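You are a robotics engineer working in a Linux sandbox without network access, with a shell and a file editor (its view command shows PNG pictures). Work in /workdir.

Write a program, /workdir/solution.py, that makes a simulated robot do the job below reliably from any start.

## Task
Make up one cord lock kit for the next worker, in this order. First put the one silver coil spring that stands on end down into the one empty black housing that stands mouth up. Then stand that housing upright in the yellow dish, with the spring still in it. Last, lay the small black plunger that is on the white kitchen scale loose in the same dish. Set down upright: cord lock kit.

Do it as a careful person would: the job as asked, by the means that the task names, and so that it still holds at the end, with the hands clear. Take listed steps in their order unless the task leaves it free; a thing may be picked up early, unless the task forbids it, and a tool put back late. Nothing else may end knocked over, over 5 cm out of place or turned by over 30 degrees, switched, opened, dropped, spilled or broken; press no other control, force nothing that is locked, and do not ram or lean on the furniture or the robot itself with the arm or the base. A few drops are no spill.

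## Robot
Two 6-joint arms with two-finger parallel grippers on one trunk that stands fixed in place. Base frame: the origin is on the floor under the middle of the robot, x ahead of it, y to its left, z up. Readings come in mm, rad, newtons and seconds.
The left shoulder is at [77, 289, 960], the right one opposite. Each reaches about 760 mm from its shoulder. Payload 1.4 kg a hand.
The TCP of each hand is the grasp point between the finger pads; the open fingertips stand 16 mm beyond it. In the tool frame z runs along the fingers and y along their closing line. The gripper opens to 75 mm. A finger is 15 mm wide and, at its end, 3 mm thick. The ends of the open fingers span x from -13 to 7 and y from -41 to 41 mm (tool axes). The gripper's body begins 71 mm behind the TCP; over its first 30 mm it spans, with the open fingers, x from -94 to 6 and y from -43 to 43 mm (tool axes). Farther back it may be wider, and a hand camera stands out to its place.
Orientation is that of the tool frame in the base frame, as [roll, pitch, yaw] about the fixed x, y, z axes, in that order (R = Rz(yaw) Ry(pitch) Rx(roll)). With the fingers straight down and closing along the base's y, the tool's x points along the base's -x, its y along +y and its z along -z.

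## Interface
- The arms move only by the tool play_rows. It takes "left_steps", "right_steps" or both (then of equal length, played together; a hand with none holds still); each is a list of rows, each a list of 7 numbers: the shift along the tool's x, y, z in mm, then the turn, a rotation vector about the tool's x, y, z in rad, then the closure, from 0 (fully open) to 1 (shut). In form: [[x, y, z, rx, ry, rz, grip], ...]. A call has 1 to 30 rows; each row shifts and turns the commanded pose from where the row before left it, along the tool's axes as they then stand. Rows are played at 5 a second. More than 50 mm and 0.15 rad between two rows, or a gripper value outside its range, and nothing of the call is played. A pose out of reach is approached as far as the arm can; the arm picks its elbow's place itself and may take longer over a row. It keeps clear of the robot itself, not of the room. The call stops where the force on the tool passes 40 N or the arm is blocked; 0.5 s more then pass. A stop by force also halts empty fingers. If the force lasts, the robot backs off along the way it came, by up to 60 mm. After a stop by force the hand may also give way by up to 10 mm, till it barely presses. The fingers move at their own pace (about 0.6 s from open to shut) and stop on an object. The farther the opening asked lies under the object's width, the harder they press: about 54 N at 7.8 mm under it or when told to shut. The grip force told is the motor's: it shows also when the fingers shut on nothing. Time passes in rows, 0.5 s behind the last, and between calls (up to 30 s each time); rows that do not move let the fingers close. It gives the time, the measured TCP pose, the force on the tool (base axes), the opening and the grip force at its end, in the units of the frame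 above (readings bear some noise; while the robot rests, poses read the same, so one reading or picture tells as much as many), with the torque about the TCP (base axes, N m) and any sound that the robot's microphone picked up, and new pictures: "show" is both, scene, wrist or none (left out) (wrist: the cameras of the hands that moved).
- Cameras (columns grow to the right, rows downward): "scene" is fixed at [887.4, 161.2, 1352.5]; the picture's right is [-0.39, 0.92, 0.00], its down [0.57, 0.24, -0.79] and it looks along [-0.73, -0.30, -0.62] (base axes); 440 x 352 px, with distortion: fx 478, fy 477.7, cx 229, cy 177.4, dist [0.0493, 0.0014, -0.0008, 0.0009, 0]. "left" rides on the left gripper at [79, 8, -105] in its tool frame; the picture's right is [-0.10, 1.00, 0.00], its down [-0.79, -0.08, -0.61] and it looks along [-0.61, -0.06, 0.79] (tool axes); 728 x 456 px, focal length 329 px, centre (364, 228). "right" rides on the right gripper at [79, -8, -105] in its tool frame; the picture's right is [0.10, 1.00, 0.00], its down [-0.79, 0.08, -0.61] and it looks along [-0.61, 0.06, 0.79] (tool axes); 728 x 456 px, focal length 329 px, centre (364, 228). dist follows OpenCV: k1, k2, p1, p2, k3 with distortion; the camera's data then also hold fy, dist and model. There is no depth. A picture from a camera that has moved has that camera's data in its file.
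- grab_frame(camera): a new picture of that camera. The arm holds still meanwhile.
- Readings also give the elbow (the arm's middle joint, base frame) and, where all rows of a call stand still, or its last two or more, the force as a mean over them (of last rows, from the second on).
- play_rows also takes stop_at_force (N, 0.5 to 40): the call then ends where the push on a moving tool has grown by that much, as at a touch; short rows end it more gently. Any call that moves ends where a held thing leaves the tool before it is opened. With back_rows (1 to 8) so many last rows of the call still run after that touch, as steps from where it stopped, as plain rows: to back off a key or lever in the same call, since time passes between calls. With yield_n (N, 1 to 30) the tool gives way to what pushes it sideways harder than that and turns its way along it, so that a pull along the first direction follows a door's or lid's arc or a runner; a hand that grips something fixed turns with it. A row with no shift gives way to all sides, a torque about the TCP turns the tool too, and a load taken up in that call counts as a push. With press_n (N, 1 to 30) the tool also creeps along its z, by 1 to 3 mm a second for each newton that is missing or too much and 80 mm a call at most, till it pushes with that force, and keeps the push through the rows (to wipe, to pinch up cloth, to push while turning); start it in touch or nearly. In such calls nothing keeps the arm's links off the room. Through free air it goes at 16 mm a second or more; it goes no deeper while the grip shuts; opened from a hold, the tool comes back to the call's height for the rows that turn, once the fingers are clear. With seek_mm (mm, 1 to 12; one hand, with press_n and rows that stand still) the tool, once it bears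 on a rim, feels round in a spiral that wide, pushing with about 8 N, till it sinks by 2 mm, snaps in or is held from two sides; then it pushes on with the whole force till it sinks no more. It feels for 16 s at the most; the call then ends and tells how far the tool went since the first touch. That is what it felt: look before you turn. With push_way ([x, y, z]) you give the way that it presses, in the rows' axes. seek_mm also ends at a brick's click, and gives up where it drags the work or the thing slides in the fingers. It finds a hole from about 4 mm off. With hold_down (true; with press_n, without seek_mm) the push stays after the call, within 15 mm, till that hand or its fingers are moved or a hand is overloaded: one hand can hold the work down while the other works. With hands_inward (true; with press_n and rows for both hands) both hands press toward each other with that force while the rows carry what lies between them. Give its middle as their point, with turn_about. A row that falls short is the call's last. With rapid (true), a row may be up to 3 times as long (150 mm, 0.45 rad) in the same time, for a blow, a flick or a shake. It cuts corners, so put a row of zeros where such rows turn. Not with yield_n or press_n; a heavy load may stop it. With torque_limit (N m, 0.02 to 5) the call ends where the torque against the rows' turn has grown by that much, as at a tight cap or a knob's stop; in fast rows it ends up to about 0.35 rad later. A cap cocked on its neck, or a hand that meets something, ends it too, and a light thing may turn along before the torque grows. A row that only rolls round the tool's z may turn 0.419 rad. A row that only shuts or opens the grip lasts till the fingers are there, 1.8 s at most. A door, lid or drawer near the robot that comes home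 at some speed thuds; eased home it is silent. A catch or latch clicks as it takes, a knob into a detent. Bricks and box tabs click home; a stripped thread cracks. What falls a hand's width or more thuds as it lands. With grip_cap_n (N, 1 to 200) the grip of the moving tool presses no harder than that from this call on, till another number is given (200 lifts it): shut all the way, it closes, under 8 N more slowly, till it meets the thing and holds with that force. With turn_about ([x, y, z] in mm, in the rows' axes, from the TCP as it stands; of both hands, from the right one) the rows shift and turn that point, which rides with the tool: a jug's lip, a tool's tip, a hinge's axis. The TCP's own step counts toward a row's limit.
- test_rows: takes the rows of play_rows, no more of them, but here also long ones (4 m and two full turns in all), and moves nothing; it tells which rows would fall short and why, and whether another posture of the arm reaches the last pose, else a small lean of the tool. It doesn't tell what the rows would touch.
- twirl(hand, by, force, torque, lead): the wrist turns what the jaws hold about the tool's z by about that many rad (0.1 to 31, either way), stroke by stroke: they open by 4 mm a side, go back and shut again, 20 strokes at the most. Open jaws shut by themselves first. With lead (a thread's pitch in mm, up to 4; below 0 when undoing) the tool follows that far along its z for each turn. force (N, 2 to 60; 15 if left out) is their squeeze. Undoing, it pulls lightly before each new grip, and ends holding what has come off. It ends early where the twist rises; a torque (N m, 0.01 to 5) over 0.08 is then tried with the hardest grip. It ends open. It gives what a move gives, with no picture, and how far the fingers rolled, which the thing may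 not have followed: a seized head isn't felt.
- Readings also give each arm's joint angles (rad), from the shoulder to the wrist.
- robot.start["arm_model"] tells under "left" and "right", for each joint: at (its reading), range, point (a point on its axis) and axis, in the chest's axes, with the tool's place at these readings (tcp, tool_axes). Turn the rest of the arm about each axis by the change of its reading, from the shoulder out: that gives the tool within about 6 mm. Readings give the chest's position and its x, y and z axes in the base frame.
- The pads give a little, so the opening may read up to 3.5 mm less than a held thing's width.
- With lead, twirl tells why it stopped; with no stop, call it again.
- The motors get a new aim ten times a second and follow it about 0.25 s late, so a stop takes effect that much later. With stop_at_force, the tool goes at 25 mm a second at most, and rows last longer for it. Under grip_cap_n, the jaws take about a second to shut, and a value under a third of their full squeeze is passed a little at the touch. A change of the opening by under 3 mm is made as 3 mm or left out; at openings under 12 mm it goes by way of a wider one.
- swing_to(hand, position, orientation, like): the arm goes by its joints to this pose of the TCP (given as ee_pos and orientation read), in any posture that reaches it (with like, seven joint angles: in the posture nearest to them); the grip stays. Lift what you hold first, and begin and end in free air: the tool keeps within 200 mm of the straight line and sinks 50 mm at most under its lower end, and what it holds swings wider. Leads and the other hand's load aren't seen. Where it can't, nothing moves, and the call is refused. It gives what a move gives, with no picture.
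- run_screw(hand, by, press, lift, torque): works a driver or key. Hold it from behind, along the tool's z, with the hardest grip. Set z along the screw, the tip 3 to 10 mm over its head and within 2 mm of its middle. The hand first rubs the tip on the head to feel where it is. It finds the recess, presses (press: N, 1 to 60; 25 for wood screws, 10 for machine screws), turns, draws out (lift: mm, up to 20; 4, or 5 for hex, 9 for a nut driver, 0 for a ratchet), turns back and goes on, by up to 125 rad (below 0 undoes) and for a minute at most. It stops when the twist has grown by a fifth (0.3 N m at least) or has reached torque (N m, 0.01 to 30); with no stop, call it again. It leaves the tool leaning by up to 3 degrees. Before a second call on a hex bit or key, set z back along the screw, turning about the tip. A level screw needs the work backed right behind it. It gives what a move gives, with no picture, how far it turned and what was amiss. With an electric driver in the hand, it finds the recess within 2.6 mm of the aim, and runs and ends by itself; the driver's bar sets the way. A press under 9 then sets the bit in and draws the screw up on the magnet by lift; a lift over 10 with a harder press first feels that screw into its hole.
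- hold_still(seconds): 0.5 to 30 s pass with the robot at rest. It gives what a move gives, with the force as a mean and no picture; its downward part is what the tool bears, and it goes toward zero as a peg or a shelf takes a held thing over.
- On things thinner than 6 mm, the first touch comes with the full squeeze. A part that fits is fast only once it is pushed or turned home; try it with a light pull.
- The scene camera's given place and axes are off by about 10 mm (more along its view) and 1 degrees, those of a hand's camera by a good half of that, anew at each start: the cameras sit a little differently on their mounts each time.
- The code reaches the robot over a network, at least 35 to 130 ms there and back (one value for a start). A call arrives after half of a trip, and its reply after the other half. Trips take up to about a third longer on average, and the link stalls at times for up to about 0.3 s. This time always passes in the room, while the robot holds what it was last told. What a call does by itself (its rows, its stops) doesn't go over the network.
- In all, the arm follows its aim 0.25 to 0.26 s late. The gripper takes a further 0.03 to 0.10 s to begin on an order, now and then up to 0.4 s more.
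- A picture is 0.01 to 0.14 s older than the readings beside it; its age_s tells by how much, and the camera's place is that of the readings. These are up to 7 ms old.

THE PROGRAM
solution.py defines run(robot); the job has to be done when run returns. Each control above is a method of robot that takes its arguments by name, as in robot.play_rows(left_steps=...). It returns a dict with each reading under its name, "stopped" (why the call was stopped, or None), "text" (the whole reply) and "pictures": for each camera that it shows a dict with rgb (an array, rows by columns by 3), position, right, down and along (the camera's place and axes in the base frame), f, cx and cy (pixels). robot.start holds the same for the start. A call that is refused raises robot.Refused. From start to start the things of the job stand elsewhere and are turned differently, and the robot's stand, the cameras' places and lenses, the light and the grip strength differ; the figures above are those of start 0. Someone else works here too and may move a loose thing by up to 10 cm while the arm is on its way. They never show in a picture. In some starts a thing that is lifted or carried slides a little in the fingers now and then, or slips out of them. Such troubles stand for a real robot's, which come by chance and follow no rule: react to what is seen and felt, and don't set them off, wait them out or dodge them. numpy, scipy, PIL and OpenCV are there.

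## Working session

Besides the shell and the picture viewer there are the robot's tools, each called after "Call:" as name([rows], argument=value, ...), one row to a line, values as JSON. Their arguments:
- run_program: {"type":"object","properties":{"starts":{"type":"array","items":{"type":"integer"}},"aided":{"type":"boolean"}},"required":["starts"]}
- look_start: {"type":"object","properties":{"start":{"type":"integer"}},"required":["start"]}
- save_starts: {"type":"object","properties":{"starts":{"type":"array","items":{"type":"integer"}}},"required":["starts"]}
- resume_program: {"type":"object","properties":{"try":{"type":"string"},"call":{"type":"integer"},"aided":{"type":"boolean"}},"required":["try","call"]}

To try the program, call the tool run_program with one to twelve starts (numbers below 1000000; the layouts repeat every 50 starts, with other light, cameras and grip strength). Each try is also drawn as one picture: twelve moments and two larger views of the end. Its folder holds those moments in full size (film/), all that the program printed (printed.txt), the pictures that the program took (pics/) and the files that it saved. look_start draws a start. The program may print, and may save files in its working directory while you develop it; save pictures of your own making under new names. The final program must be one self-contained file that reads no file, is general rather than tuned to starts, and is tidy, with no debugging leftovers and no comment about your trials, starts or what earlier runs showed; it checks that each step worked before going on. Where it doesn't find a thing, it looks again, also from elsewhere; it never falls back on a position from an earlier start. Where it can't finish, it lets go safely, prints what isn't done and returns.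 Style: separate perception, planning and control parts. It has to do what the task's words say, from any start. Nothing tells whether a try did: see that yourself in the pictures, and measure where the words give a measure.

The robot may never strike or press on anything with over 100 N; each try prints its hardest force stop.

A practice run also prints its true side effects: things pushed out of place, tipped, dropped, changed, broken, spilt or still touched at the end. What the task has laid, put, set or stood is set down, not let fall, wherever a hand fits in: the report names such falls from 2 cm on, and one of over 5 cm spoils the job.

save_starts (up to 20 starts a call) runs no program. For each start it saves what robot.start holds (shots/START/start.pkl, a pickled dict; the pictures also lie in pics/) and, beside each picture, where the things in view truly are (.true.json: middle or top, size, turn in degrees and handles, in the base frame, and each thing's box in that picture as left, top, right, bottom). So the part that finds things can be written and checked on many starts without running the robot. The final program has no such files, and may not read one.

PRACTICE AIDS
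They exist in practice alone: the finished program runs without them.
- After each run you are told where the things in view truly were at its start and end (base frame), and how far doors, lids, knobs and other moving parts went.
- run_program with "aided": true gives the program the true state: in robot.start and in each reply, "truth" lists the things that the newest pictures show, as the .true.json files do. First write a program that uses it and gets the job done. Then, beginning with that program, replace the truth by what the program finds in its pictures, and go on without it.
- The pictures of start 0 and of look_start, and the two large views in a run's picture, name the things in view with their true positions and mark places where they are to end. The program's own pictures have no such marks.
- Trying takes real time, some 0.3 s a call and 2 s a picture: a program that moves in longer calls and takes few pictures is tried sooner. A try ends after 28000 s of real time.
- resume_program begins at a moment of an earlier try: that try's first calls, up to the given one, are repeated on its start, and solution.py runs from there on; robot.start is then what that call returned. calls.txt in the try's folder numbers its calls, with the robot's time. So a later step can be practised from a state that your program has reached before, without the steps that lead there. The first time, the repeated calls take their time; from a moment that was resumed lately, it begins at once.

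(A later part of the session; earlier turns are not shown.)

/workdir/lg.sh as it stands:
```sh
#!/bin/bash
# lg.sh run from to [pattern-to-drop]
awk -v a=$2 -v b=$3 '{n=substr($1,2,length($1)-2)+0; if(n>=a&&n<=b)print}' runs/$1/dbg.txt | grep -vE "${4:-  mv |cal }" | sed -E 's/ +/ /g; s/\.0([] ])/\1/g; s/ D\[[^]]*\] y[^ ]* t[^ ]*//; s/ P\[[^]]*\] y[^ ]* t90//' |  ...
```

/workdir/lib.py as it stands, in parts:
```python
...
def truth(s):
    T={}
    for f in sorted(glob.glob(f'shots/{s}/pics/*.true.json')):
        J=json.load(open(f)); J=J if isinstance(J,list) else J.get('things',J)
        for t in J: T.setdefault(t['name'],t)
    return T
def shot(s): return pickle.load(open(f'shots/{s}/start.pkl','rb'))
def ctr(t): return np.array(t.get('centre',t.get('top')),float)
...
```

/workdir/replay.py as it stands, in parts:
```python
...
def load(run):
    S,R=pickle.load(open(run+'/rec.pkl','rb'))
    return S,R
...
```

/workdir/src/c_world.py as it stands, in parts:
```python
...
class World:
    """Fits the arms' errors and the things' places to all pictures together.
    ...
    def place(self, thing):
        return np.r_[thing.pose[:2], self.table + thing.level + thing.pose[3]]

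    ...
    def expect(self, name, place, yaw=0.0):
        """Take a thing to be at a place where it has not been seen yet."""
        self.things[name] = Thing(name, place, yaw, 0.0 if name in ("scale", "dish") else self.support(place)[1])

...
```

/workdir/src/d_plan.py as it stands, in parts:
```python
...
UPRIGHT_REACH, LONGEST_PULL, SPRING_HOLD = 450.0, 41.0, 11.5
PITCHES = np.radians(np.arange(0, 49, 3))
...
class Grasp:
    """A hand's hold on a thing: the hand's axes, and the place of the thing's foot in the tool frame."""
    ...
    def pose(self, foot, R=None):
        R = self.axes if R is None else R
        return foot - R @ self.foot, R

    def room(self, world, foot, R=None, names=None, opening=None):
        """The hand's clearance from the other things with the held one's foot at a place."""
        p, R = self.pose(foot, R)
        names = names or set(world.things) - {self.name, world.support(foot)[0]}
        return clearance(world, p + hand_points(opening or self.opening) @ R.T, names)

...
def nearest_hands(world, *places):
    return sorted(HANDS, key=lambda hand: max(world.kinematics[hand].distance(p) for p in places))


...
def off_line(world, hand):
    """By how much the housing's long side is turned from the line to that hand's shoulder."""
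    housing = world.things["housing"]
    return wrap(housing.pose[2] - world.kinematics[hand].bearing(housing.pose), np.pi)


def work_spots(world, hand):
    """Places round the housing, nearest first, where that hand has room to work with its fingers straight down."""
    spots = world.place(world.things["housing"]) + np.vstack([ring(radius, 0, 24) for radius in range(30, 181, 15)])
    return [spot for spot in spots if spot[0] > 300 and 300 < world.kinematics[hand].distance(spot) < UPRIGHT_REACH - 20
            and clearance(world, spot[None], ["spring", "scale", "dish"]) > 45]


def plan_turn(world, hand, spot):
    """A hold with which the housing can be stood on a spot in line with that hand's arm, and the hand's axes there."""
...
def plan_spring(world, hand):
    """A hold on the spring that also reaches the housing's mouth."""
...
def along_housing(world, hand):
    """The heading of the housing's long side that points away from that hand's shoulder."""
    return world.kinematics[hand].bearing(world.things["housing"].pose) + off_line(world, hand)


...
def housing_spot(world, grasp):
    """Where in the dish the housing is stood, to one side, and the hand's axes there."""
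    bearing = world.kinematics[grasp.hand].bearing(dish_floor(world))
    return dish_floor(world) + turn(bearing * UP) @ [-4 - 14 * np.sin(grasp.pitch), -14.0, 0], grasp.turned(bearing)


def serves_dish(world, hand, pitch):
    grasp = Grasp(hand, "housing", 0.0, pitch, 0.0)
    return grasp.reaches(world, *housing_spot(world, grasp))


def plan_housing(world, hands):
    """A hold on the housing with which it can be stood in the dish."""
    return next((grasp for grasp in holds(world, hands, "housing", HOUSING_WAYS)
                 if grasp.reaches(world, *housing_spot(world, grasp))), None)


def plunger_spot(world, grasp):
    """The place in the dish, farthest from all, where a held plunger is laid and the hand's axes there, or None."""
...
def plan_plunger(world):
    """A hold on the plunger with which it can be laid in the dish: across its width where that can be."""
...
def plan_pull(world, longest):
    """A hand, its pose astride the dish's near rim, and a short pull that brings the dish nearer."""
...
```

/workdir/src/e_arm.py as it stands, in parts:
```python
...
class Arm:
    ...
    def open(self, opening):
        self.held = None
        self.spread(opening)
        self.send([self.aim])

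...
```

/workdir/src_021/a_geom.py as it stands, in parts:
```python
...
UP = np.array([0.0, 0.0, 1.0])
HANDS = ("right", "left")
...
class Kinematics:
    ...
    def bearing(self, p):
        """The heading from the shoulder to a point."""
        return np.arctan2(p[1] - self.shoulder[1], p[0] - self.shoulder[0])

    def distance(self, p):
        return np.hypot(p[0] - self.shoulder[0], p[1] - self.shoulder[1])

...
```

```bash
cd /workdir && cat > t9.py <<'EOF'
from lib import *
D=lambda a:int(round(np.degrees(a)))
Y=lambda R:np.arctan2(-R[0,1],R[1,1])
for s in range(35):
    S=shot(s);T=truth(s);W=World(S);t0=time.time()
    sc=T['kitchen scale'];syaw=np.radians(sc['yaw']-90)
    W.expect('scale',ctr(sc),syaw);W.expect('dish',ctr(T['yellow dish']));W.expect('spring',ctr(T['coil spring']))
    h=T['cord lock housing with spring'];W.expect('housing',ctr(h),np.radians(h['yaw']))
    pl=T['cord lock plunger'];W.expect('plunger',ctr(pl),np.radians(pl['yaw']-90))
    P=lambda n:W.place(W.things[n])
    out='%2d'%s
    try:
        hand=nearest_hands(W,P('spring'),P('housing'))[0]
        far=W.kinematics[hand].distance(P('housing'))>UPRIGHT_REACH or not plan_spring(W,hand);spot=(work_spots(W,hand)[0] if far else P('housing'))
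        if far: out+=' MOVE %s'%(spot-P('housing'))[:2].round()
        if far or abs(off_line(W,hand))>0.18:
            g,R=plan_turn(W,hand,spot);y=Y(R);W.things['housing'].pose[:2]=spot[:2];out+=' T %s p%2d by%4d'%(g.hand[0],D(g.pitch),D(y-g.yaw));W.things['housing'].pose[2]=y
        else: out+=' '*15
        g=plan_spring(W,hand);b=Grasp(hand,'housing',along_housing(W,hand),g.pitch,25)
        out+=' S %s p%2d room %3.0f %3.0f hroom %3.0f'%(hand[0],D(g.pitch),g.room(W,P('spring')),g.room(W,P('spring')-11.5*UP),b.room(W,P('housing')-9*UP));del W.things['spring']
        if not any(serves_dish(W,h,PITCHES[-2]) for h in HANDS):
            h,p,R,by=plan_pull(W,41.);W.things['dish'].pose[:2]+=by[:2];out+=' PULL %s %d'%(h[0],D(np.arccos(-R[2,2])))
        hands=nearest_hands(W,P('dish'))
        g=plan_housing(W,hands)
        if g is None:
            g,R=plan_turn(W,hands[0],P('housing'));y=Y(R);out+=' T %s p%2d by%4d'%(g.hand[0],D(g.pitch),D(y-g.yaw));W.things['housing'].pose[2]=y
            g=plan_housing(W,hands)
        d,R=housing_spot(W,g)
        out+=' | H %s p%2d off %4d'%(g.hand[0],D(g.pitch),D(g.yaw-W.kinematics[g.hand].bearing(P('housing'))))
        W.expect('housing',d,Y(R))
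        g=plan_plunger(W);sp,R=plunger_spot(W,g)
        out+=' | P %s p%2d>%2d o%d off %4d sep %.0f z%.0f'%(g.hand[0],D(g.pitch),D(np.arccos(min(1,-R[2,2]))),g.opening,D(g.yaw-W.kinematics[g.hand].bearing(P('plunger'))),np.linalg.norm(sp-d),sp[2]-757)
    except (TypeError,AttributeError) as e: out+=' FAIL'
    print(out,'%.1fs'%(time.time()-t0))
EOF
cat lib.py; python t9.py
```

```text
import pickle,json,glob,sys,time
for _f in ('a_geom','b_see','b2_things','c_world','d_plan'): exec(compile(open(f'/workdir/src/{_f}.py').read(),_f,'exec'),globals())
np.set_printoptions(suppress=True,linewidth=220,precision=2)
def loadlog(p):
    L=pickle.load(open(p+'/log.pkl','rb'));return L,{t['name']:t for t in L[0][2].get('truth',[])}
def truth(s):
    T={}
    for f in sorted(glob.glob(f'shots/{s}/pics/*.true.json')):
        J=json.load(open(f)); J=J if isinstance(J,list) else J.get('things',J)
        for t in J: T.setdefault(t['name'],t)
    return T
def shot(s): return pickle.load(open(f'shots/{s}/start.pkl','rb'))
def ctr(t): return np.array(t.get('centre',t.get('top')),float)
class Plot:
    def __init__(s,xl,yl,title='',w=400,h=260,gx=None,gy=None):
        s.xl,s.yl,s.w,s.h=xl,yl,w,h;s.im=np.full((h,w,3),255,np.uint8)
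        for g,l,ax in((gx,xl,0),(gy,yl,1)):
            if g:
                for t in np.arange(np.ceil(l[0]/g)*g,l[1],g):
                    a,b=(s.px(t,yl[0]),s.px(t,yl[1])) if ax==0 else (s.px(xl[0],t),s.px(xl[1],t))
                    cv2.line(s.im,a,b,(0,0,0) if abs(t)<1e-9 else (220,220,220),1);cv2.putText(s.im,'%g'%round(t,3),(a[0]+2,a[1]-2),0,.35,(90,90,90),1)
        cv2.putText(s.im,title,(30,14),0,.5,(0,0,0),1);cv2.rectangle(s.im,(0,0),(w-1,h-1),(0,0,0))
    def px(s,x,y): return int((x-s.xl[0])/(s.xl[1]-s.xl[0])*s.w),int((s.yl[1]-y)/(s.yl[1]-s.yl[0])*s.h)
    def dots(s,x,y,c=(255,0,0)):
        for a,b in zip(x,y): cv2.circle(s.im,s.px(a,b),1,c,-1)
def sheet(ims,n,out='m.png'):
    ims=[getattr(i,'im',i) for i in ims]
    while len(ims)%n: ims.append(0*ims[0])
    cv2.imwrite(out,np.vstack([np.hstack(ims[i:i+n]) for i in range(0,len(ims),n)]))
def zoom(v,u,w=36,k=3,gam=.6,marks=(),text=''):
    x0,y0=int(u[0])-w,int(u[1])-w
    a=cv2.copyMakeBorder(v.rgb,300,300,300,300,0)[max(y0+300,0):,max(x0+300,0):][:2*w,:2*w]
    if a.shape[:2]!=(2*w,2*w): a=np.zeros((2*w,2*w,3))
    im=cv2.resize((255*(a[:,:,::-1]/255.)**gam).astype(np.uint8),None,fx=k,fy=k,interpolation=cv2.INTER_CUBIC)
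    for uv,c in marks:
        for p in np.atleast_2d(uv): cv2.circle(im,tuple(np.round((p-[x0,y0])*k*8-4).astype(int)),6,c,-1,shift=3)
    cv2.putText(im,text,(2,12),0,.45,(0,255,255),1)
    return im
 0 T r p 0 by  46 S r p 0 room  19  13 hroom   0 | H r p 6 off    0 | P r p21>21 o23 off  -48 sep 33 z1 0.3s
 1 T r p 0 by -30 S r p 0 room  65  57 hroom  32 | H r p15 off    0 | P r p30>30 o23 off  -41 sep 31 z1 0.4s
 2 T l p 0 by -66 S l p 0 room 100 100 hroom  63 | H l p33 off    0 | P l p 0>33 o23 off   10 sep 29 z5 1.0s
 3 T r p 0 by -23 S r p 0 room  45  40 hroom  42 | H r p39 off    0 | P r p 0>39 o23 off  -40 sep 31 z6 1.0s
 4 T r p 0 by -80 S r p 0 room  52  46 hroom  82 | H l p27 off   88 | P l p 0>27 o23 off   22 sep 31 z5 1.2s
 5 MOVE [-32. -32.] T r p 0 by -83 S r p 0 room  66  61 hroom  64 | H l p27 off  -86 | P l p 0>24 o23 off   11 sep 28 z4 0.8s
 6 T r p 0 by  54 S r p 0 room  68  61 hroom  73 | H r p42 off    0 | P r p21>42 o23 off  -52 sep 29 z4 1.4s
 7 T r p 0 by -14 S r p 0 room  48  43 hroom  48 | H l p45 off   88 | P l p 0>45 o23 off   20 sep 29 z7 1.2s
 8 T r p 0 by -46 S r p 0 room  64  57 hroom  81 | H r p39 off    0 | P r p 3>39 o23 off  -41 sep 30 z6 1.1s
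 9 T r p 0 by  61 S r p 0 room  36  31 hroom  53 PULL r 33 | H r p45 off    0 | P r p48>48 o23 off  -41 sep 28 z1 0.9s
10 MOVE [-53. -53.] T r p 6 by -60 S r p 0 room  85  77 hroom  44 | H r p 9 off    0 | P r p39>39 o23 off  -54 sep 31 z1 0.4s
11 MOVE [-101.   27.] T l p21 by  55 S l p 0 room  85  80 hroom  37 | H l p33 off    0 | P l p 0>33 o23 off   17 sep 31 z5 1.1s
12 T r p 0 by  70 S r p 0 room  32  27 hroom  30 | H r p15 off    0 | P r p 0>15 o23 off  -47 sep 33 z3 1.3s
13                S r p 0 room   6   0 hroom  31 | H r p 0 off   -4 | P r p 0> 0 o23 off  -51 sep 30 z1 0.2s
14 MOVE [-30.   0.] T r p 0 by -27 S r p 0 room  84  79 hroom  81 PULL r 33 | H r p45 off    0 | P l p18>48 o23 off   20 sep 32 z5 1.9s
15 T l p 0 by -59 S l p 0 room  32  29 hroom  37 | H l p21 off    0 | P r p27>27 o23 off   59 sep 34 z1 0.6s
16 MOVE [-145.  -39.] T r p42 by -56 S r p 0 room  38  33 hroom  36 PULL r 30 | H r p42 off    0 | P r p48>48 o23 off  -41 sep 33 z1 1.0s
17 T r p 0 by -70 S r p 0 room   7   5 hroom   8 PULL l 33 | H l p45 off   77 | P l p 0>45 o23 off   18 sep 30 z7 1.5s
18 T r p 0 by -43 S r p 0 room  62  58 hroom  60 | H r p27 off    0 | P r p21>27 o23 off  -54 sep 32 z2 1.1s
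19 MOVE [-43. -12.] T r p 0 by  51 S r p 0 room 100 100 hroom  23 | H r p39 off    0 | P r p30>39 o23 off  -41 sep 31 z2 1.2s
20 T r p 0 by  55 S r p 0 room  41  36 hroom  39 | H r p30 off    0 | P r p30>30 o23 off  -49 sep 29 z1 0.7s
21 T r p 0 by  67 S r p 0 room  30  25 hroom  27 | H r p33 off    0 | P r p 0>33 o23 off  -48 sep 31 z5 1.3s
22 T r p 0 by  58 S r p 0 room  61  57 hroom  63 | H r p42 off    0 | P r p42>42 o23 off  -37 sep 31 z1 0.9s
23 MOVE [-58. -16.] T r p 6 by -10 S r p 0 room  65  54 hroom  43 | H l p15 off  -83 | P l p 0>15 o23 off   21 sep 34 z3 1.6s
24 T r p 0 by -33 S r p 0 room  48  44 hroom  46 | H r p33 off    0 | P r p24>33 o23 off  -49 sep 28 z2 1.2s
25 T r p 0 by  31 S r p 0 room   7   2 hroom  29 | H r p15 off    0 | P r p 6>15 o23 off  -51 sep 31 z2 1.4s
26 T r p 0 by -15 S r p 0 room  57  50 hroom  68 | H r p15 off    0 | P r p 3>15 o23 off  -51 sep 31 z3 1.1s
27 MOVE [-72. -19.] T r p 9 by -40 S r p 0 room  77  73 hroom  76 | H r p39 off    0 | P r p48>48 o23 off  -35 sep 32 z1 0.9s
28 T l p 0 by  83 S l p 0 room  62  51 hroom   9 | H l p18 off    0 | P r p42>42 o23 off  -58 sep 38 z1 0.6s
29 T r p 0 by  84 S r p 0 room 100  98 hroom  74 | H r p33 off    0 | P r p 6>33 o23 off  -49 sep 28 z5 1.3s
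30 T l p 0 by  67 S l p 0 room  72  68 hroom  30 | H l p27 off    0 | P l p 0>24 o23 off   17 sep 30 z4 1.3s
31 T r p 0 by -76 S r p 0 room  31  26 hroom  30 | H r p45 off    0 | P l p 0>42 o23 off   32 sep 30 z6 0.9s
32 T r p 0 by -25 S r p 0 room  63  52 hroom  11 | H r p 3 off    0 | P r p24>24 o23 off  -43 sep 33 z1 0.3s
33 T r p 0 by -32 S r p 0 room  56  50 hroom  76 | H r p 0 off    0 | P r p21>21 o23 off  -54 sep 33 z1 0.3s
34 T r p 0 by -48 S r p 0 room  48  45 hroom  43 | H r p33 off    0 | P r p 0>30 o23 off  -47 sep 31 z5 1.3s
```

```bash
cd /workdir && cat > t61.py <<'EOF'
# any truth change between start and first grip
import glob,pickle,numpy as np,sys
seen=set()
for run in sorted(glob.glob('runs/*'),reverse=True):
    s=run.split('start')[1]
    if s in seen: continue
    try: S,R=pickle.load(open(run+'/rec.pkl','rb'))
    except Exception: continue
    if 'truth' not in S or len(R)<100: continue
    seen.add(s);last={};ev=[]
    for i,c in enumerate([S]+[r[2] for r in R]):
        for t in c.get('truth',[]) or []:
            p=np.array(t.get('centre',t.get('top')),float);n=t['name']
            if n in last and np.linalg.norm(p-last[n])>12 and not any(k in n for k in ('coil spring','housing with spring','cord lock plunger')) : ev.append((i,n,(p-last[n]).round().tolist()))
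            elif n in last and np.linalg.norm((p-last[n])[:2])>12 and abs(p[2]-last[n][2])<1 and p[2]<775: ev.append((i,n,(p-last[n]).round().tolist()))
            last[n]=p
    print(run[5:],len(R),ev[:6])
EOF
python t61.py
```

```text
023_start27 288 [(121, 'cord lock housing', [25.0, -10.0, 0.0]), (122, 'cord lock housing', [-25.0, 10.0, 0.0]), (122, 'cord lock housing', [25.0, -10.0, 0.0]), (123, 'cord lock housing', [-25.0, 10.0, 0.0]), (131, 'cord lock housing', [86.0, -64.0, 0.0])]
023_start2 287 []
023_start19 286 []
023_start16 282 [(1, 'cord lock plunger', [24.0, -46.0, 0.0]), (1, 'cord lock housing', [25.0, -37.0, 0.0]), (2, 'cord lock housing', [-25.0, 37.0, 0.0]), (2, 'cord lock plunger', [24.0, -46.0, 0.0]), (2, 'cord lock housing', [25.0, -37.0, 0.0]), (3, 'cord lock housing', [-25.0, 37.0, 0.0])]
022_start8 270 []
022_start1 270 []
021_start23 218 [(4, 'cord lock housing', [26.0, -10.0, 0.0]), (4, 'cord lock housing', [-50.0, 47.0, 0.0]), (4, 'cord lock housing', [73.0, -63.0, 0.0]), (4, 'cord lock housing', [19.0, -17.0, 0.0]), (12, 'cord lock housing', [-68.0, 43.0, 0.0]), (12, 'cord lock housing', [26.0, -10.0, 0.0])]
021_start22 174 [(1, 'cord lock housing', [25.0, -37.0, 0.0]), (2, 'cord lock housing', [-25.0, 37.0, 0.0]), (2, 'cord lock housing', [25.0, -37.0, 0.0]), (3, 'cord lock housing', [-25.0, 37.0, 0.0]), (3, 'cord lock housing', [-102.0, 196.0, 16.0]), (3, 'cord lock housing', [-31.0, 30.0, 0.0])]
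021_start17 291 [(100, 'cord lock housing', [25.0, -10.0, 0.0]), (100, 'cord lock housing', [-50.0, 47.0, 0.0]), (100, 'cord lock housing', [73.0, -63.0, 0.0]), (100, 'cord lock housing', [19.0, -18.0, 0.0]), (101, 'cord lock housing', [-67.0, 44.0, 0.0]), (101, 'cord lock housing', [25.0, -10.0, 0.0])]
021_start14 237 [(107, 'yellow dish', [-36.0, -16.0, 0.0]), (107, 'yellow parts dish', [-36.0, -16.0, 0.0]), (143, 'housing pocket', [-1.0, -1.0, 43.0]), (145, 'housing pocket', [233.0, 6.0, 4.0]), (147, 'housing pocket', [2.0, -2.0, -40.0]), (164, 'cord lock housing', [25.0, -10.0, 0.0])]
020_start12 367 [(186, 'cord lock housing', [25.0, -10.0, 0.0]), (187, 'cord lock housing', [-25.0, 10.0, 0.0]), (187, 'cord lock housing', [25.0, -10.0, 0.0]), (188, 'cord lock housing', [-25.0, 10.0, 0.0]), (188, 'cord lock housing', [25.0, -10.0, 0.0]), (189, 'cord lock housing', [-25.0, 10.0, 0.0])]
017_start7 211 [(104, 'cord lock housing', [25.0, -37.0, 0.0]), (104, 'cord lock housing', [25.0, -10.0, 0.0]), (104, 'cord lock housing', [-50.0, 47.0, 0.0]), (104, 'cord lock housing', [73.0, -63.0, 0.0]), (104, 'cord lock housing', [19.0, -18.0, 0.0]), (105, 'cord lock housing', [-67.0, 44.0, 0.0])]
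017_start6 186 [(123, 'housing pocket', [0.0, 0.0, 47.0]), (125, 'housing pocket', [270.0, 103.0, 4.0]), (127, 'housing pocket', [-3.0, -2.0, -37.0])]
017_start5 214 [(4, 'cord lock housing', [-25.0, 37.0, 0.0]), (4, 'cord lock housing', [50.0, -47.0, 0.0]), (4, 'cord lock plunger', [-24.0, 46.0, 0.0]), (4, 'cord lock plunger', [37.0, -34.0, 0.0]), (5, 'cord lock housing', [23.0, -16.0, 0.0]), (5, 'cord lock housing', [-27.0, 45.0, 0.0])]
016_start9 234 [(102, 'yellow dish', [3.0, 1.0, 13.0]), (102, 'yellow parts dish', [0.0, -1.0, 13.0]), (104, 'yellow dish', [-39.0, -19.0, -4.0]), (104, 'yellow parts dish', [-39.0, -18.0, -5.0]), (136, 'housing pocket', [1.0, 0.0, 46.0]), (138, 'housing pocket', [222.0, 38.0, -4.0])]
016_start3 208 [(4, 'cord lock housing', [19.0, -18.0, 0.0]), (5, 'cord lock housing', [-19.0, 18.0, 0.0]), (5, 'cord lock housing', [19.0, -18.0, 0.0]), (6, 'cord lock housing', [-19.0, 18.0, 0.0]), (6, 'cord lock housing', [19.0, -18.0, 0.0]), (6, 'cord lock housing', [19.0, -20.0, 0.0])]
016_start15 151 [(6, 'cord lock housing', [20.0, 19.0, 0.0]), (6, 'cord lock housing', [44.0, 67.0, 0.0]), (6, 'cord lock housing', [-26.0, -48.0, 0.0]), (6, 'cord lock housing', [16.0, 23.0, 0.0]), (7, 'cord lock housing', [-54.0, -61.0, 0.0]), (7, 'cord lock housing', [20.0, 19.0, 0.0])]
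016_start11 180 [(2, 'cord lock housing', [26.0, -10.0, 0.0]), (2, 'cord lock housing', [-50.0, 47.0, 0.0]), (2, 'cord lock housing', [73.0, -63.0, 0.0]), (2, 'cord lock housing', [19.0, -17.0, 0.0]), (2, 'cord lock housing', [19.0, -20.0, 0.0]), (3, 'cord lock housing', [-87.0, 63.0, 0.0])]
016_start10 213 [(4, 'cord lock housing', [25.0, -10.0, 0.0]), (4, 'cord lock housing', [23.0, -16.0, 0.0]), (4, 'cord lock housing', [19.0, -18.0, 0.0]), (4, 'cord lock plunger', [13.0, 12.0, 0.0]), (5, 'cord lock housing', [-19.0, 18.0, 0.0]), (5, 'cord lock housing', [28.0, 7.0, 0.0])]
015_start25 206 [(120, 'housing pocket', [-2.0, -1.0, 44.0]), (122, 'housing pocket', [106.0, 38.0, -2.0]), (124, 'housing pocket', [9.0, 3.0, -28.0]), (197, 'cord lock housing', [111.0, -101.0, 0.0]), (197, 'cord lock housing', [-19.0, 20.0, 0.0]), (197, 'cord lock housing', [-67.0, 44.0, 0.0])]
015_start13 146 [(1, 'cord lock plunger', [13.0, 12.0, 0.0]), (1, 'cord lock housing', [25.0, -10.0, 0.0]), (1, 'cord lock housing', [-4.0, 29.0, 0.0]), (2, 'cord lock housing', [-21.0, -19.0, 0.0]), (2, 'cord lock plunger', [13.0, 12.0, 0.0]), (2, 'cord lock housing', [25.0, -10.0, 0.0])]
014_start4 197 [(3, 'cord lock housing', [-25.0, 37.0, 0.0]), (3, 'cord lock plunger', [24.0, -46.0, 0.0]), (3, 'cord lock housing', [25.0, -37.0, 0.0]), (4, 'cord lock housing', [-25.0, 37.0, 0.0]), (4, 'cord lock plunger', [24.0, -46.0, 0.0]), (4, 'cord lock housing', [25.0, -37.0, 0.0])]
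014_start18 173 [(8, 'cord lock housing', [-102.0, 196.0, 16.0]), (9, 'cord lock housing', [102.0, -196.0, -16.0]), (9, 'cord lock housing', [-102.0, 196.0, 16.0]), (10, 'cord lock housing', [102.0, -196.0, -16.0]), (10, 'cord lock housing', [-102.0, 196.0, 16.0]), (11, 'cord lock housing', [102.0, -196.0, -16.0])]
014_start0 175 [(114, 'housing pocket', [0.0, 0.0, 43.0]), (116, 'housing pocket', [99.0, -13.0, 4.0]), (118, 'housing pocket', [-2.0, -3.0, -37.0])]
```

Call:
run_program(starts=[116,119,127,122,114,117,101,108], aided=true)

```text
start 116: the program ran to its end; ended at 585 s after 267 calls; force stops 0; side effects: none; picture: runs/025_start116/film.png
truly, at the start (base frame, mm): coil spring middle [426.0, -119.0, 758.0], turned -59.0 degrees; housing pocket top [559.0, -20.0, 752.0], turned 90.0 degrees; cord lock housing with spring middle [559.0, -20.0, 762.0], turned 90.0 degrees; yellow dish top [702.0, -33.0, 757.0], turned -79.0 degrees; cord lock plunger middle [545.0, 120.0, 771.0], turned 90.0 degrees; kitchen scale middle [579.0, 150.0, 759.0], turned 90.0 degrees; kitchen scale tare button middle [665.0, 205.0, 769.0], slid to -0.0 (shut 0.0, open 2.0)
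truly, at the end (base frame, mm): housing pocket top [666.0, -62.0, 759.0], turned 22.0 degrees; cord lock housing with spring middle [666.0, -62.0, 769.0], turned 22.0 degrees; yellow dish top [672.0, -42.0, 757.0], turned -76.0 degrees; cord lock plunger middle [665.0, -29.0, 760.0], turned 40.0 degrees; cord lock housing middle [615.0, 527.0, 756.0], turned 79.0 degrees; cord lock plunger middle [606.0, 556.0, 753.0], turned 119.0 degrees; cord lock plunger middle [630.0, 509.0, 753.0], turned 169.0 degrees; cord lock housing middle [640.0, 490.0, 756.0], turned 119.0 degrees; kitchen scale middle [579.0, 150.0, 759.0], turned 90.0 degrees; cord lock plunger middle [624.0, 551.0, 759.0], turned -11.0 degrees; cord lock plunger middle [608.0, 576.0, 755.0], turned 146.0 degrees; cord lock plunger middle [639.0, 539.0, 759.0], turned -151.0 degrees; cord lock plunger middle [643.0, 521.0, 753.0], turned 29.0 degrees; cord lock plunger middle [627.0, 568.0, 753.0], turned -99.0 degrees; cord lock housing middle [665.0, 480.0, 756.0], turned 46.0 degrees
truly, parts that move: kitchen scale tare button slides from 0 (shut) to 2 (open) mm: -0 at the start, -0 to -0 on the way, -0 at the end

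start 119: the program ran to its end; ended at 520 s after 249 calls; force stops 0; side effects: none; picture: runs/025_start119/film.png
truly, at the start (base frame, mm): coil spring middle [402.0, -263.0, 758.0], turned 117.0 degrees; housing pocket top [429.0, -17.0, 752.0], turned 169.0 degrees; cord lock housing with spring middle [429.0, -17.0, 762.0], turned 169.0 degrees; yellow dish top [652.0, -78.0, 757.0], turned -152.0 degrees; cord lock plunger middle [490.0, 70.0, 771.0], turned 90.0 degrees; kitchen scale middle [524.0, 100.0, 759.0], turned 90.0 degrees; kitchen scale tare button middle [610.0, 155.0, 769.0], slid to -0.0 (shut 0.0, open 2.0); yellow parts dish middle [652.0, -78.0, 769.0], turned -152.0 degrees; hand brush middle [824.0, -190.0, 789.0], turned 180.0 degrees; green drinking bottle middle [724.0, 250.0, 849.0], turned 90.0 degrees
truly, at the end (base frame, mm): housing pocket top [648.0, -98.0, 759.0], turned -159.0 degrees; cord lock housing with spring middle [648.0, -98.0, 769.0], turned -159.0 degrees; yellow dish top [652.0, -78.0, 757.0], turned -152.0 degrees; cord lock plunger middle [626.0, -76.0, 760.0], turned 113.0 degrees; kitchen scale middle [524.0, 100.0, 759.0], turned 90.0 degrees
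truly, parts that move: kitchen scale tare button slides from 0 (shut) to 2 (open) mm: -0 at the start, -0 to -0 on the way, -0 at the end

start 127: the program ran to its end; ended at 504 s after 239 calls; force stops 0; side effects: none; picture: runs/025_start127/film.png
truly, at the start (base frame, mm): coil spring middle [441.0, -146.0, 758.0], turned 164.0 degrees; housing pocket top [471.0, -29.0, 752.0], turned -103.0 degrees; cord lock housing with spring middle [471.0, -29.0, 762.0], turned -103.0 degrees; yellow dish top [689.0, -172.0, 757.0], turned 172.0 degrees; cord lock plunger middle [590.0, 70.0, 771.0], turned 90.0 degrees; yellow parts dish middle [689.0, -172.0, 769.0], turned 172.0 degrees; kitchen scale middle [624.0, 100.0, 759.0], turned 90.0 degrees
truly, at the end (base frame, mm): housing pocket top [680.0, -193.0, 759.0], turned -169.0 degrees; cord lock housing with spring middle [680.0, -193.0, 769.0], turned -169.0 degrees; yellow dish top [689.0, -172.0, 757.0], turned 172.0 degrees; cord lock plunger middle [684.0, -160.0, 760.0], turned 84.0 degrees
truly, parts that move: kitchen scale tare button slides from 0 (shut) to 2 (open) mm: -0 at the start, -0 to -0 on the way, -0 at the end

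start 122: the program ran to its end; ended at 566 s after 271 calls; force stops 0; side effects: none; picture: runs/025_start122/film.png
truly, at the start (base frame, mm): coil spring middle [511.0, -130.0, 758.0], turned 90.0 degrees; housing pocket top [425.0, -85.0, 752.0], turned 152.0 degrees; cord lock housing with spring middle [425.0, -85.0, 762.0], turned 152.0 degrees; yellow dish top [669.0, -76.0, 757.0], turned -22.0 degrees; cord lock plunger middle [547.0, 70.0, 771.0], turned 90.0 degrees; kitchen scale middle [581.0, 100.0, 759.0], turned 90.0 degrees; kitchen scale tare button middle [667.0, 155.0, 769.0], slid to -0.0 (shut 0.0, open 2.0); yellow parts dish middle [669.0, -76.0, 769.0], turned -22.0 degrees
truly, at the end (base frame, mm): housing pocket top [665.0, -95.0, 759.0], turned -160.0 degrees; cord lock housing with spring middle [665.0, -95.0, 769.0], turned -160.0 degrees; yellow dish top [669.0, -76.0, 757.0], turned -22.0 degrees; cord lock plunger middle [652.0, -66.0, 760.0], turned 112.0 degrees
truly, parts that move: kitchen scale tare button slides from 0 (shut) to 2 (open) mm: -0 at the start, -0 to -0 on the way, -0 at the end

start 114: the program ran to its end; ended at 571 s after 265 calls; force stops 0; side effects: none; picture: runs/025_start114/film.png
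truly, at the start (base frame, mm): coil spring middle [458.0, -169.0, 758.0], turned -61.0 degrees; housing pocket top [446.0, -63.0, 752.0], turned 61.0 degrees; cord lock housing with spring middle [446.0, -63.0, 762.0], turned 61.0 degrees; yellow dish top [718.0, -25.0, 757.0], turned -168.0 degrees; cord lock plunger middle [561.0, 120.0, 771.0], turned 90.0 degrees; kitchen scale middle [595.0, 150.0, 759.0], turned 90.0 degrees; kitchen scale tare button middle [681.0, 205.0, 769.0], slid to -0.0 (shut 0.0, open 2.0); yellow parts dish middle [718.0, -25.0, 769.0], turned -168.0 degrees
truly, at the end (base frame, mm): housing pocket top [689.0, -60.0, 759.0], turned 22.0 degrees; cord lock housing with spring middle [689.0, -60.0, 769.0], turned 22.0 degrees; yellow dish top [689.0, -42.0, 757.0], turned -170.0 degrees; cord lock plunger middle [678.0, -24.0, 760.0], turned 62.0 degrees
truly, parts that move: kitchen scale tare button slides from 0 (shut) to 2 (open) mm: -0 at the start, -0 to -0 on the way, -0 at the end; cord lock button slides from 0 (shut) to 4 (open) mm: -0 at the start, -0 to -0 on the way, -0 at the end

start 117: the program ran to its end; ended at 504 s after 247 calls; force stops 0; side effects: none; picture: runs/025_start117/film.png
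truly, at the start (base frame, mm): coil spring middle [429.0, -93.0, 758.0], turned -10.0 degrees; housing pocket top [431.0, -64.0, 752.0], turned 102.0 degrees; cord lock housing with spring middle [431.0, -64.0, 762.0], turned 102.0 degrees; yellow dish top [727.0, 67.0, 757.0], turned 101.0 degrees; cord lock plunger middle [458.0, 170.0, 771.0], turned 90.0 degrees; kitchen scale middle [492.0, 200.0, 759.0], turned 90.0 degrees; kitchen scale tare button middle [578.0, 255.0, 769.0], slid to -0.0 (shut 0.0, open 2.0); green drinking bottle middle [692.0, 350.0, 849.0], turned 90.0 degrees; yellow parts dish middle [727.0, 67.0, 769.0], turned 101.0 degrees
truly, at the end (base frame, mm): housing pocket top [672.0, 70.0, 759.0], turned -20.0 degrees; cord lock housing with spring middle [672.0, 70.0, 769.0], turned -20.0 degrees; yellow dish top [691.0, 76.0, 757.0], turned 98.0 degrees; cord lock plunger middle [704.0, 91.0, 760.0], turned 50.0 degrees; kitchen scale middle [492.0, 200.0, 759.0], turned 90.0 degrees
truly, parts that move: kitchen scale tare button slides from 0 (shut) to 2 (open) mm: -0 at the start, -0 to -0 on the way, -0 at the end

start 101: the program ran to its end; ended at 470 s after 231 calls; force stops 0; side effects: none; picture: runs/025_start101/film.png
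truly, at the start (base frame, mm): coil spring middle [468.0, -225.0, 758.0], turned -161.0 degrees; housing pocket top [393.0, -80.0, 752.0], turned -117.0 degrees; cord lock housing with spring middle [393.0, -80.0, 762.0], turned -117.0 degrees; yellow dish top [533.0, -80.0, 757.0], turned 167.0 degrees; cord lock plunger middle [481.0, 70.0, 771.0], turned 90.0 degrees; kitchen scale middle [515.0, 100.0, 759.0], turned 90.0 degrees; yellow parts dish middle [533.0, -80.0, 769.0], turned 167.0 degrees; kitchen scale tare button middle [601.0, 155.0, 769.0], slid to -0.0 (shut 0.0, open 2.0); bottle cap middle [715.0, 250.0, 940.0], turned 90.0 degrees; green drinking bottle middle [715.0, 250.0, 849.0], turned 90.0 degrees
truly, at the end (base frame, mm): housing pocket top [532.0, -96.0, 759.0], turned -155.0 degrees; cord lock housing with spring middle [532.0, -96.0, 769.0], turned -155.0 degrees; yellow dish top [533.0, -80.0, 757.0], turned 167.0 degrees; cord lock plunger middle [517.0, -70.0, 760.0], turned 95.0 degrees; kitchen scale middle [515.0, 100.0, 759.0], turned 90.0 degrees
truly, parts that move: kitchen scale tare button slides from 0 (shut) to 2 (open) mm: -0 at the start, -0 to -0 on the way, -0 at the end

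start 108: the program ran to its end; ended at 1689 s after 699 calls; force stops 0; side effects: none; picture: runs/025_start108/film.png
truly, at the start (base frame, mm): coil spring middle [344.0, -158.0, 758.0], turned -25.0 degrees; housing pocket top [456.0, -158.0, 752.0], turned -114.0 degrees; cord lock housing with spring middle [456.0, -158.0, 762.0], turned -114.0 degrees; yellow dish top [681.0, -128.0, 757.0], turned 164.0 degrees; cord lock plunger middle [416.0, 11.0, 771.0], turned 90.0 degrees; kitchen scale middle [450.0, 41.0, 759.0], turned 90.0 degrees; kitchen scale tare button middle [536.0, 96.0, 769.0], slid to -0.0 (shut 0.0, open 2.0); hand brush middle [750.0, -249.0, 789.0], turned 180.0 degrees; bottle cap middle [650.0, 191.0, 940.0], turned 90.0 degrees; yellow parts dish middle [681.0, -128.0, 769.0], turned 164.0 degrees; green drinking bottle middle [650.0, 191.0, 849.0], turned 90.0 degrees
truly, at the end (base frame, mm): coil spring middle [345.0, -157.0, 758.0], turned -19.0 degrees; housing pocket top [450.0, -161.0, 754.0], turned -159.0 degrees; cord lock housing with spring middle [454.0, -159.0, 762.0], turned -159.0 degrees; yellow dish top [681.0, -128.0, 757.0], turned 164.0 degrees; cord lock plunger middle [416.0, 11.0, 771.0], turned 90.0 degrees; bottle cap middle [650.0, 191.0, 940.0], turned 90.0 degrees; green drinking bottle middle [650.0, 191.0, 849.0], turned 90.0 degrees; kitchen scale tare button middle [536.0, 96.0, 769.0], slid to -0.0 (shut 0.0, open 2.0); kitchen scale middle [450.0, 41.0, 759.0], turned 90.0 degrees
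truly, parts that move: kitchen scale tare button slides from 0 (shut) to 2 (open) mm: -0 at the start, -0 to -0 on the way, -0 at the end
181 the spring did not go into the housing
276 the spring did not go into the housing
387 the spring did not go into the housing
477 the spring did not go into the housing
582 the spring did not go into the housing
685 the spring did not go into the housing
Not done: the spring did not go into the housing
```

```bash
cd /workdir && ./lg.sh 025_start108 50 185 "  mv |cal |  mouth|  slide" | head -150
```

```text
[50] see housing [-0.2 -0 0] 66 0.68 glint 0.53
[50] take housing miss [-0 -0.4 0.2]
[50] truth S[ 344 -158 758] y-25 t0 H[ 456 -158 762] y-114 t0
[51] gripped housing 11.50 9.50 [ 0 -0 24.8]
[55] set [0.3 0.5 0.9]
[56] set [-0.1 0.4 -1.6]
[57] set [-0 0.5 -1.8]
[57] set [-0 0.5 -1.8]
[58] truth S[ 344 -158 758] y-25 t0 H[ 456 -158 762] y-160 t0
[60] truth S[ 344 -158 758] y-25 t0 H[ 456 -158 762] y-160 t0
[64] see housing [ 0.8 -2.1 0] 20 0.64 glint 0.69
[66] see housing [-1 2.3 0] 20 0.60 glint 0.92
[68] see housing [ 1.2 -1.7 -0] 20 0.67 glint 0.66
[68] SPRING right [0 0.9]
[71] see housing [-1.8 1.9 0] 19 0.68 glint 0.65
[74] see housing [ 1.8 -2.1 0] 18 0.77 glint 0.48
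[77] feel housing -1.94 [-0.1 0.6 4]
[78] see housing [-1.6 0.5 0] 22 0.43 glint 0.32
[78] felt -1.26 751.02 [ 0.2 0.2 -1.6]
[83] see spring [-0.2 1.1 0] 0 0.23
[86] see spring [ 0.2 -0.2 0] 0 0.22
[88] see spring [-0.5 -0.8 -0] 0 0.43
[90] feel spring 0.18 [-1.8 -1 7.4]
[91] see spring [-0.8 -0.2 -0] 0 0.44
[91] felt -1.07 750.28 [ 0.4 -1.7 -0.1]
[93] see spring [ 0.3 0.8 -0] 0 0.32
[93] take spring miss [1.2 0.9 0.9]
[95] see spring [-0.6 -0.6 -0] 0 0.53
[95] take spring miss [-0.1 -0.4 0.3]
[95] truth S[ 344 -158 758] y-25 t0 H[ 456 -158 762] y-160 t0
[96] gripped spring 5.40 8.50 [ 0.6 -0 27.2]
[97] stayed -2.53 -3.90
[97] truth S[ 344 -158 759] y-2 t0 H[ 456 -158 762] y-160 t0
[99] truth S[ 344 -158 806] y-2 t0 H[ 456 -158 762] y-160 t0
[101] see housing [-0.5 -1.2 0] 19 0.68 glint 0.60
[103] aim [-1.2 1.5 11.3]
[103] truth S[ 456 -160 795] y-10 t0 H[ 456 -158 762] y-160 t0
[105] aim [0.8 0.9 7]
[105] truth S[ 458 -159 790] y-10 t0 H[ 456 -158 762] y-160 t0
[107] aim [-1 0.1 5]
[107] truth S[ 456 -158 788] y-10 t0 H[ 456 -158 762] y-160 t0
[109] aim [-0.3 0.4 6.9]
[109] truth S[ 457 -158 790] y-10 t0 H[ 456 -158 762] y-160 t0
[111] aim [-0 -0.1 6.8]
[111] truth S[ 457 -158 790] y-10 t0 H[ 456 -158 762] y-160 t0
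[113] aim [ 1.8 -0.2 -2.5]
[113] truth S[ 460 -157 782] y-11 t1 H[ 456 -158 762] y-160 t4
[115] aim [ 4.2 -0.7 -3.7]
[115] truth S[ 462 -156 781] y-11 t1 H[ 457 -158 762] y-160 t14
[118] aim [ 0.1 -0.1 -8.1]
[118] truth S[ 458 -158 776] y-11 t1 H[ 455 -159 763] y-160 t24
[120] aim [-0.8 -0 -6.8]
[120] truth S[ 457 -158 777] y-11 t1 H[ 454 -159 763] y-160 t21
[122] aim [ 1.2 -0.1 -9]
[122] truth S[ 459 -157 775] y-11 t1 H[ 456 -158 763] y-160 t27
[124] aim [ 0.3 -0 -7.6]
[124] truth S[ 458 -158 776] y-11 t1 H[ 455 -159 763] y-160 t24
[126] aim [ 2 -0.2 -7.7]
[126] truth S[ 460 -157 776] y-11 t1 H[ 456 -158 763] y-160 t29
[128] aim [-1.8 -0.2 -7.7]
[128] truth S[ 456 -158 776] y-11 t1 H[ 453 -159 763] y-160 t13
[130] aim [-0.3 -0.2 -9]
[130] truth S[ 458 -158 775] y-11 t1 H[ 455 -159 763] y-159 t24
[132] aim [-1.5 -0.3 -6.7]
[132] truth S[ 456 -158 777] y-12 t1 H[ 453 -159 763] y-160 t13
[134] aim [ 2 -0.1 -9.1]
[134] truth S[ 460 -157 775] y-12 t1 H[ 456 -158 763] y-159 t29
[137] see housing [1.8 0.3 0] 14 0.49 glint 1.05
[139] aim [ 0.4 -0 11.7]
[139] truth S[ 459 -158 796] y-12 t1 H[ 456 -158 762] y-159 t32
[141] aim [ 0.2 -0 6.4]
[141] truth S[ 459 -157 791] y-12 t1 H[ 456 -158 762] y-159 t32
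[144] see housing [0.9 0.2 0] 14 0.51 glint 1.02
[146] aim [ 0.4 0.2 11.6]
[146] truth S[ 460 -157 796] y-12 t1 H[ 456 -158 762] y-159 t32
[148] aim [ 0 -0.2 5.6]
[148] truth S[ 459 -157 791] y-12 t0 H[ 456 -158 762] y-159 t32
[151] see housing [ 0.2 -0.2 0] 18 0.51 glint 1.04
[153] aim [ 0.4 0.2 12]
[153] truth S[ 460 -157 797] y-13 t0 H[ 456 -158 762] y-159 t32
[155] aim [-0.8 0 5.9]
[155] truth S[ 459 -158 790] y-13 t0 H[ 456 -158 762] y-159 t32
[157] aim [ 0.5 -0.3 6]
[157] truth S[ 459 -157 790] y-13 t0 H[ 456 -158 762] y-159 t32
[159] aim [0.9 0.2 5.2]
[159] truth S[ 460 -157 790] y-13 t1 H[ 456 -158 762] y-159 t32
[161] aim [-1.3 -0.4 5.5]
[161] truth S[ 458 -158 790] y-13 t0 H[ 456 -158 762] y-159 t32
[163] aim [ 0.8 -0.2 6.8]
[163] truth S[ 460 -157 791] y-14 t1 H[ 456 -158 762] y-159 t32
[166] see housing [0.5 0.2 0] 18 0.48 glint 1.06
[168] aim [ 0.4 -0.1 13.2]
[168] truth S[ 459 -157 798] y-14 t0 H[ 456 -158 762] y-159 t32
[170] aim [-2.1 0.2 4.8]
[170] truth S[ 457 -158 789] y-14 t0 H[ 456 -158 762] y-159 t32
[172] aim [-1 0.4 5.1]
[172] truth S[ 458 -158 790] y-14 t0 H[ 456 -158 762] y-159 t32
[174] aim [-1 0.2 5.6]
[174] truth S[ 459 -158 790] y-15 t0 H[ 456 -158 762] y-159 t32
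[176] aim [1.4 0.1 6]
[176] truth S[ 461 -158 790] y-15 t1 H[ 456 -158 762] y-159 t32
[178] aim [ 1 -0.2 6.8]
[178] truth S[ 460 -157 792] y-15 t1 H[ 456 -158 762] y-159 t32
[180] aim [ 0.5 -0.2 5.7]
[180] truth S[ 460 -158 790] y-15 t1 H[ 456 -158 762] y-159 t32
[181] TROUBLE the spring did not go into the housing
[182] truth S[ 459 -158 795] y-15 t0 H[ 456 -158 762] y-159 t32
```

```bash
cd /workdir && for s in 116 119 127 122 114 117 101 108; do echo == $s; grep -E "feel|felt|stayed|gripped|TROUBLE" runs/025_start$s/dbg.txt | head -14 | sed -E 's/ +/ /g'; done
```

```text
== 116
[51] gripped housing 11.00 24.80 [10.6 0.0 19.6]
[76] feel housing -0.02 [-7.3 -4.6 2.9]
[77] felt 0.18 746.95 [-0.5 -0.2 0.5]
[88] feel spring 0.13 [-1.9 0.3 7.9]
[89] felt 0.26 747.09 [-0.2 0.0 0.4]
[92] gripped spring 5.30 8.70 [ 8.9 -0.0 27.5]
[93] stayed -1.36 -1.59
[181] gripped housing 11.00 20.00 [ 9.8 0.0 20.7]
[242] gripped plunger 9.50 12.50 [ 3.0 0.0 17.8]
== 119
[83] gripped housing 11.20 22.90 [ 0.5 0.0 23.5]
[110] feel housing 0.86 [1.1 0.7 5.1]
[111] felt 1.72 747.61 [-0.9 -1.1 1.3]
[122] feel spring -1.97 [-0.6 -0.5 5.5]
[123] felt -0.48 747.02 [ 0.5 0.3 -1.9]
[128] gripped spring 5.40 7.50 [ 0.7 -0.0 28.0]
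[129] stayed -0.68 -0.76
[175] gripped housing 11.20 18.50 [ 7.7 -0.0 21.4]
[224] gripped plunger 9.20 24.10 [ 6.4 -0.0 17.7]
== 127
[73] gripped housing 11.30 19.80 [ 2.5 -0.0 24.8]
[101] feel housing -0.12 [-1.3 -2.4 4.7]
[102] felt 0.60 750.67 [-0.5 -0.4 0.2]
[113] feel spring -1.95 [-2.4 -1.6 3.2]
[114] felt 0.51 749.46 [-0.1 -0.2 -1.1]
[123] gripped spring 5.50 6.10 [ 1.2 -0.0 27.9]
[124] stayed -0.98 -0.84
[172] gripped housing 11.30 12.60 [11.2 -0.0 20.7]
[216] gripped plunger 9.20 20.90 [10.1 -0.0 16.5]
== 122
[50] gripped housing 11.20 22.30 [ 1.0 0.0 25.0]
[76] feel housing -0.67 [-1.0 -0.3 2.9]
[77] felt 0.07 748.09 [-1.1 -0.5 0.2]
[88] feel spring -1.41 [-2.2 -0.8 3.6]
[89] felt -0.84 750.89 [ 0.1 -0.5 -0.2]
[96] gripped spring 5.30 9.30 [ 0.6 -0.0 28.0]
[97] stayed 0.20 -0.53
[179] gripped housing 11.20 16.10 [10.0 0.0 21.0]
[246] gripped plunger 8.60 23.10 [ 6.9 -0.0 17.3]
== 114
[41] gripped housing 11.30 20.60 [-0.5 0.0 24.8]
[66] feel housing -0.65 [-3.0 -0.5 4.5]
[67] felt -0.35 747.13 [-0.3 -0.1 -0.5]
[79] feel spring 0.17 [-0.4 -0.3 4.9]
[80] felt -1.31 746.98 [ 0.4 -0.9 0.5]
[85] gripped spring 5.60 4.80 [ 1.5 -0.0 26.7]
[86] stayed -1.53 -2.90
[175] gripped housing 11.20 14.50 [13.7 -0.0 19.9]
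[240] gripped plunger 16.80 13.10 [ 7.0 0.0 16.2]
== 117
[40] gripped housing 11.20 21.30 [-0.2 -0.0 24.8]
[66] feel housing -3.11 [1.6 1.0 3.6]
[67] feel housing -3.79 [-0.5 -0.7 6.0]
[68] felt -3.07 748.93 [-0.2 0.4 -3.0]
[80] feel spring 0.39 [-4.4 -2.8 3.5]
[81] felt -3.15 749.50 [-1.0 1.3 0.9]
[84] gripped spring 5.60 7.90 [ 0.5 0.0 27.9]
[85] stayed -1.13 -1.12
[186] gripped housing 11.20 22.10 [10.3 0.0 20.5]
[224] gripped plunger 9.20 25.20 [ 2.2 -0.0 17.4]
== 101
[49] gripped housing 11.80 9.20 [-1.1 -0.0 24.0]
[75] feel housing 0.25 [-1.5 -1.3 5.2]
[76] felt 0.44 747.88 [-0.5 -0.3 1.0]
[88] feel spring -0.47 [-0.2 0.6 4.3]
[89] felt -0.35 748.45 [ 0.3 -0.5 0.2]
[96] gripped spring 5.30 7.60 [ 1.1 0.0 27.6]
[97] stayed -0.83 -0.34
[141] gripped housing 11.50 14.10 [ 2.3 0.0 24.0]
[208] gripped plunger 8.80 21.10 [ 4.9 -0.0 19.4]
== 108
[51] gripped housing 11.50 9.50 [ 0.0 -0.0 24.8]
[77] feel housing -1.94 [-0.1 0.6 4.0]
[78] felt -1.26 751.02 [ 0.2 0.2 -1.6]
[90] feel spring 0.18 [-1.8 -1.0 7.4]
[91] felt -1.07 750.28 [ 0.4 -1.7 -0.1]
[96] gripped spring 5.40 8.50 [ 0.6 -0.0 27.2]
[97] stayed -2.53 -3.90
[181] TROUBLE the spring did not go into the housing
[216] feel spring -0.39 [0.1 0.7 6.2]
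[217] felt -0.77 750.77 [ 0.2 -1.1 -0.6]
[222] gripped spring 5.40 7.90 [ 1.0 0.0 26.9]
[223] stayed -2.05 -2.76
[276] TROUBLE the spring did not go into the housing
[313] feel spring -0.62 [ 0.6 -0.6 5.5]
```

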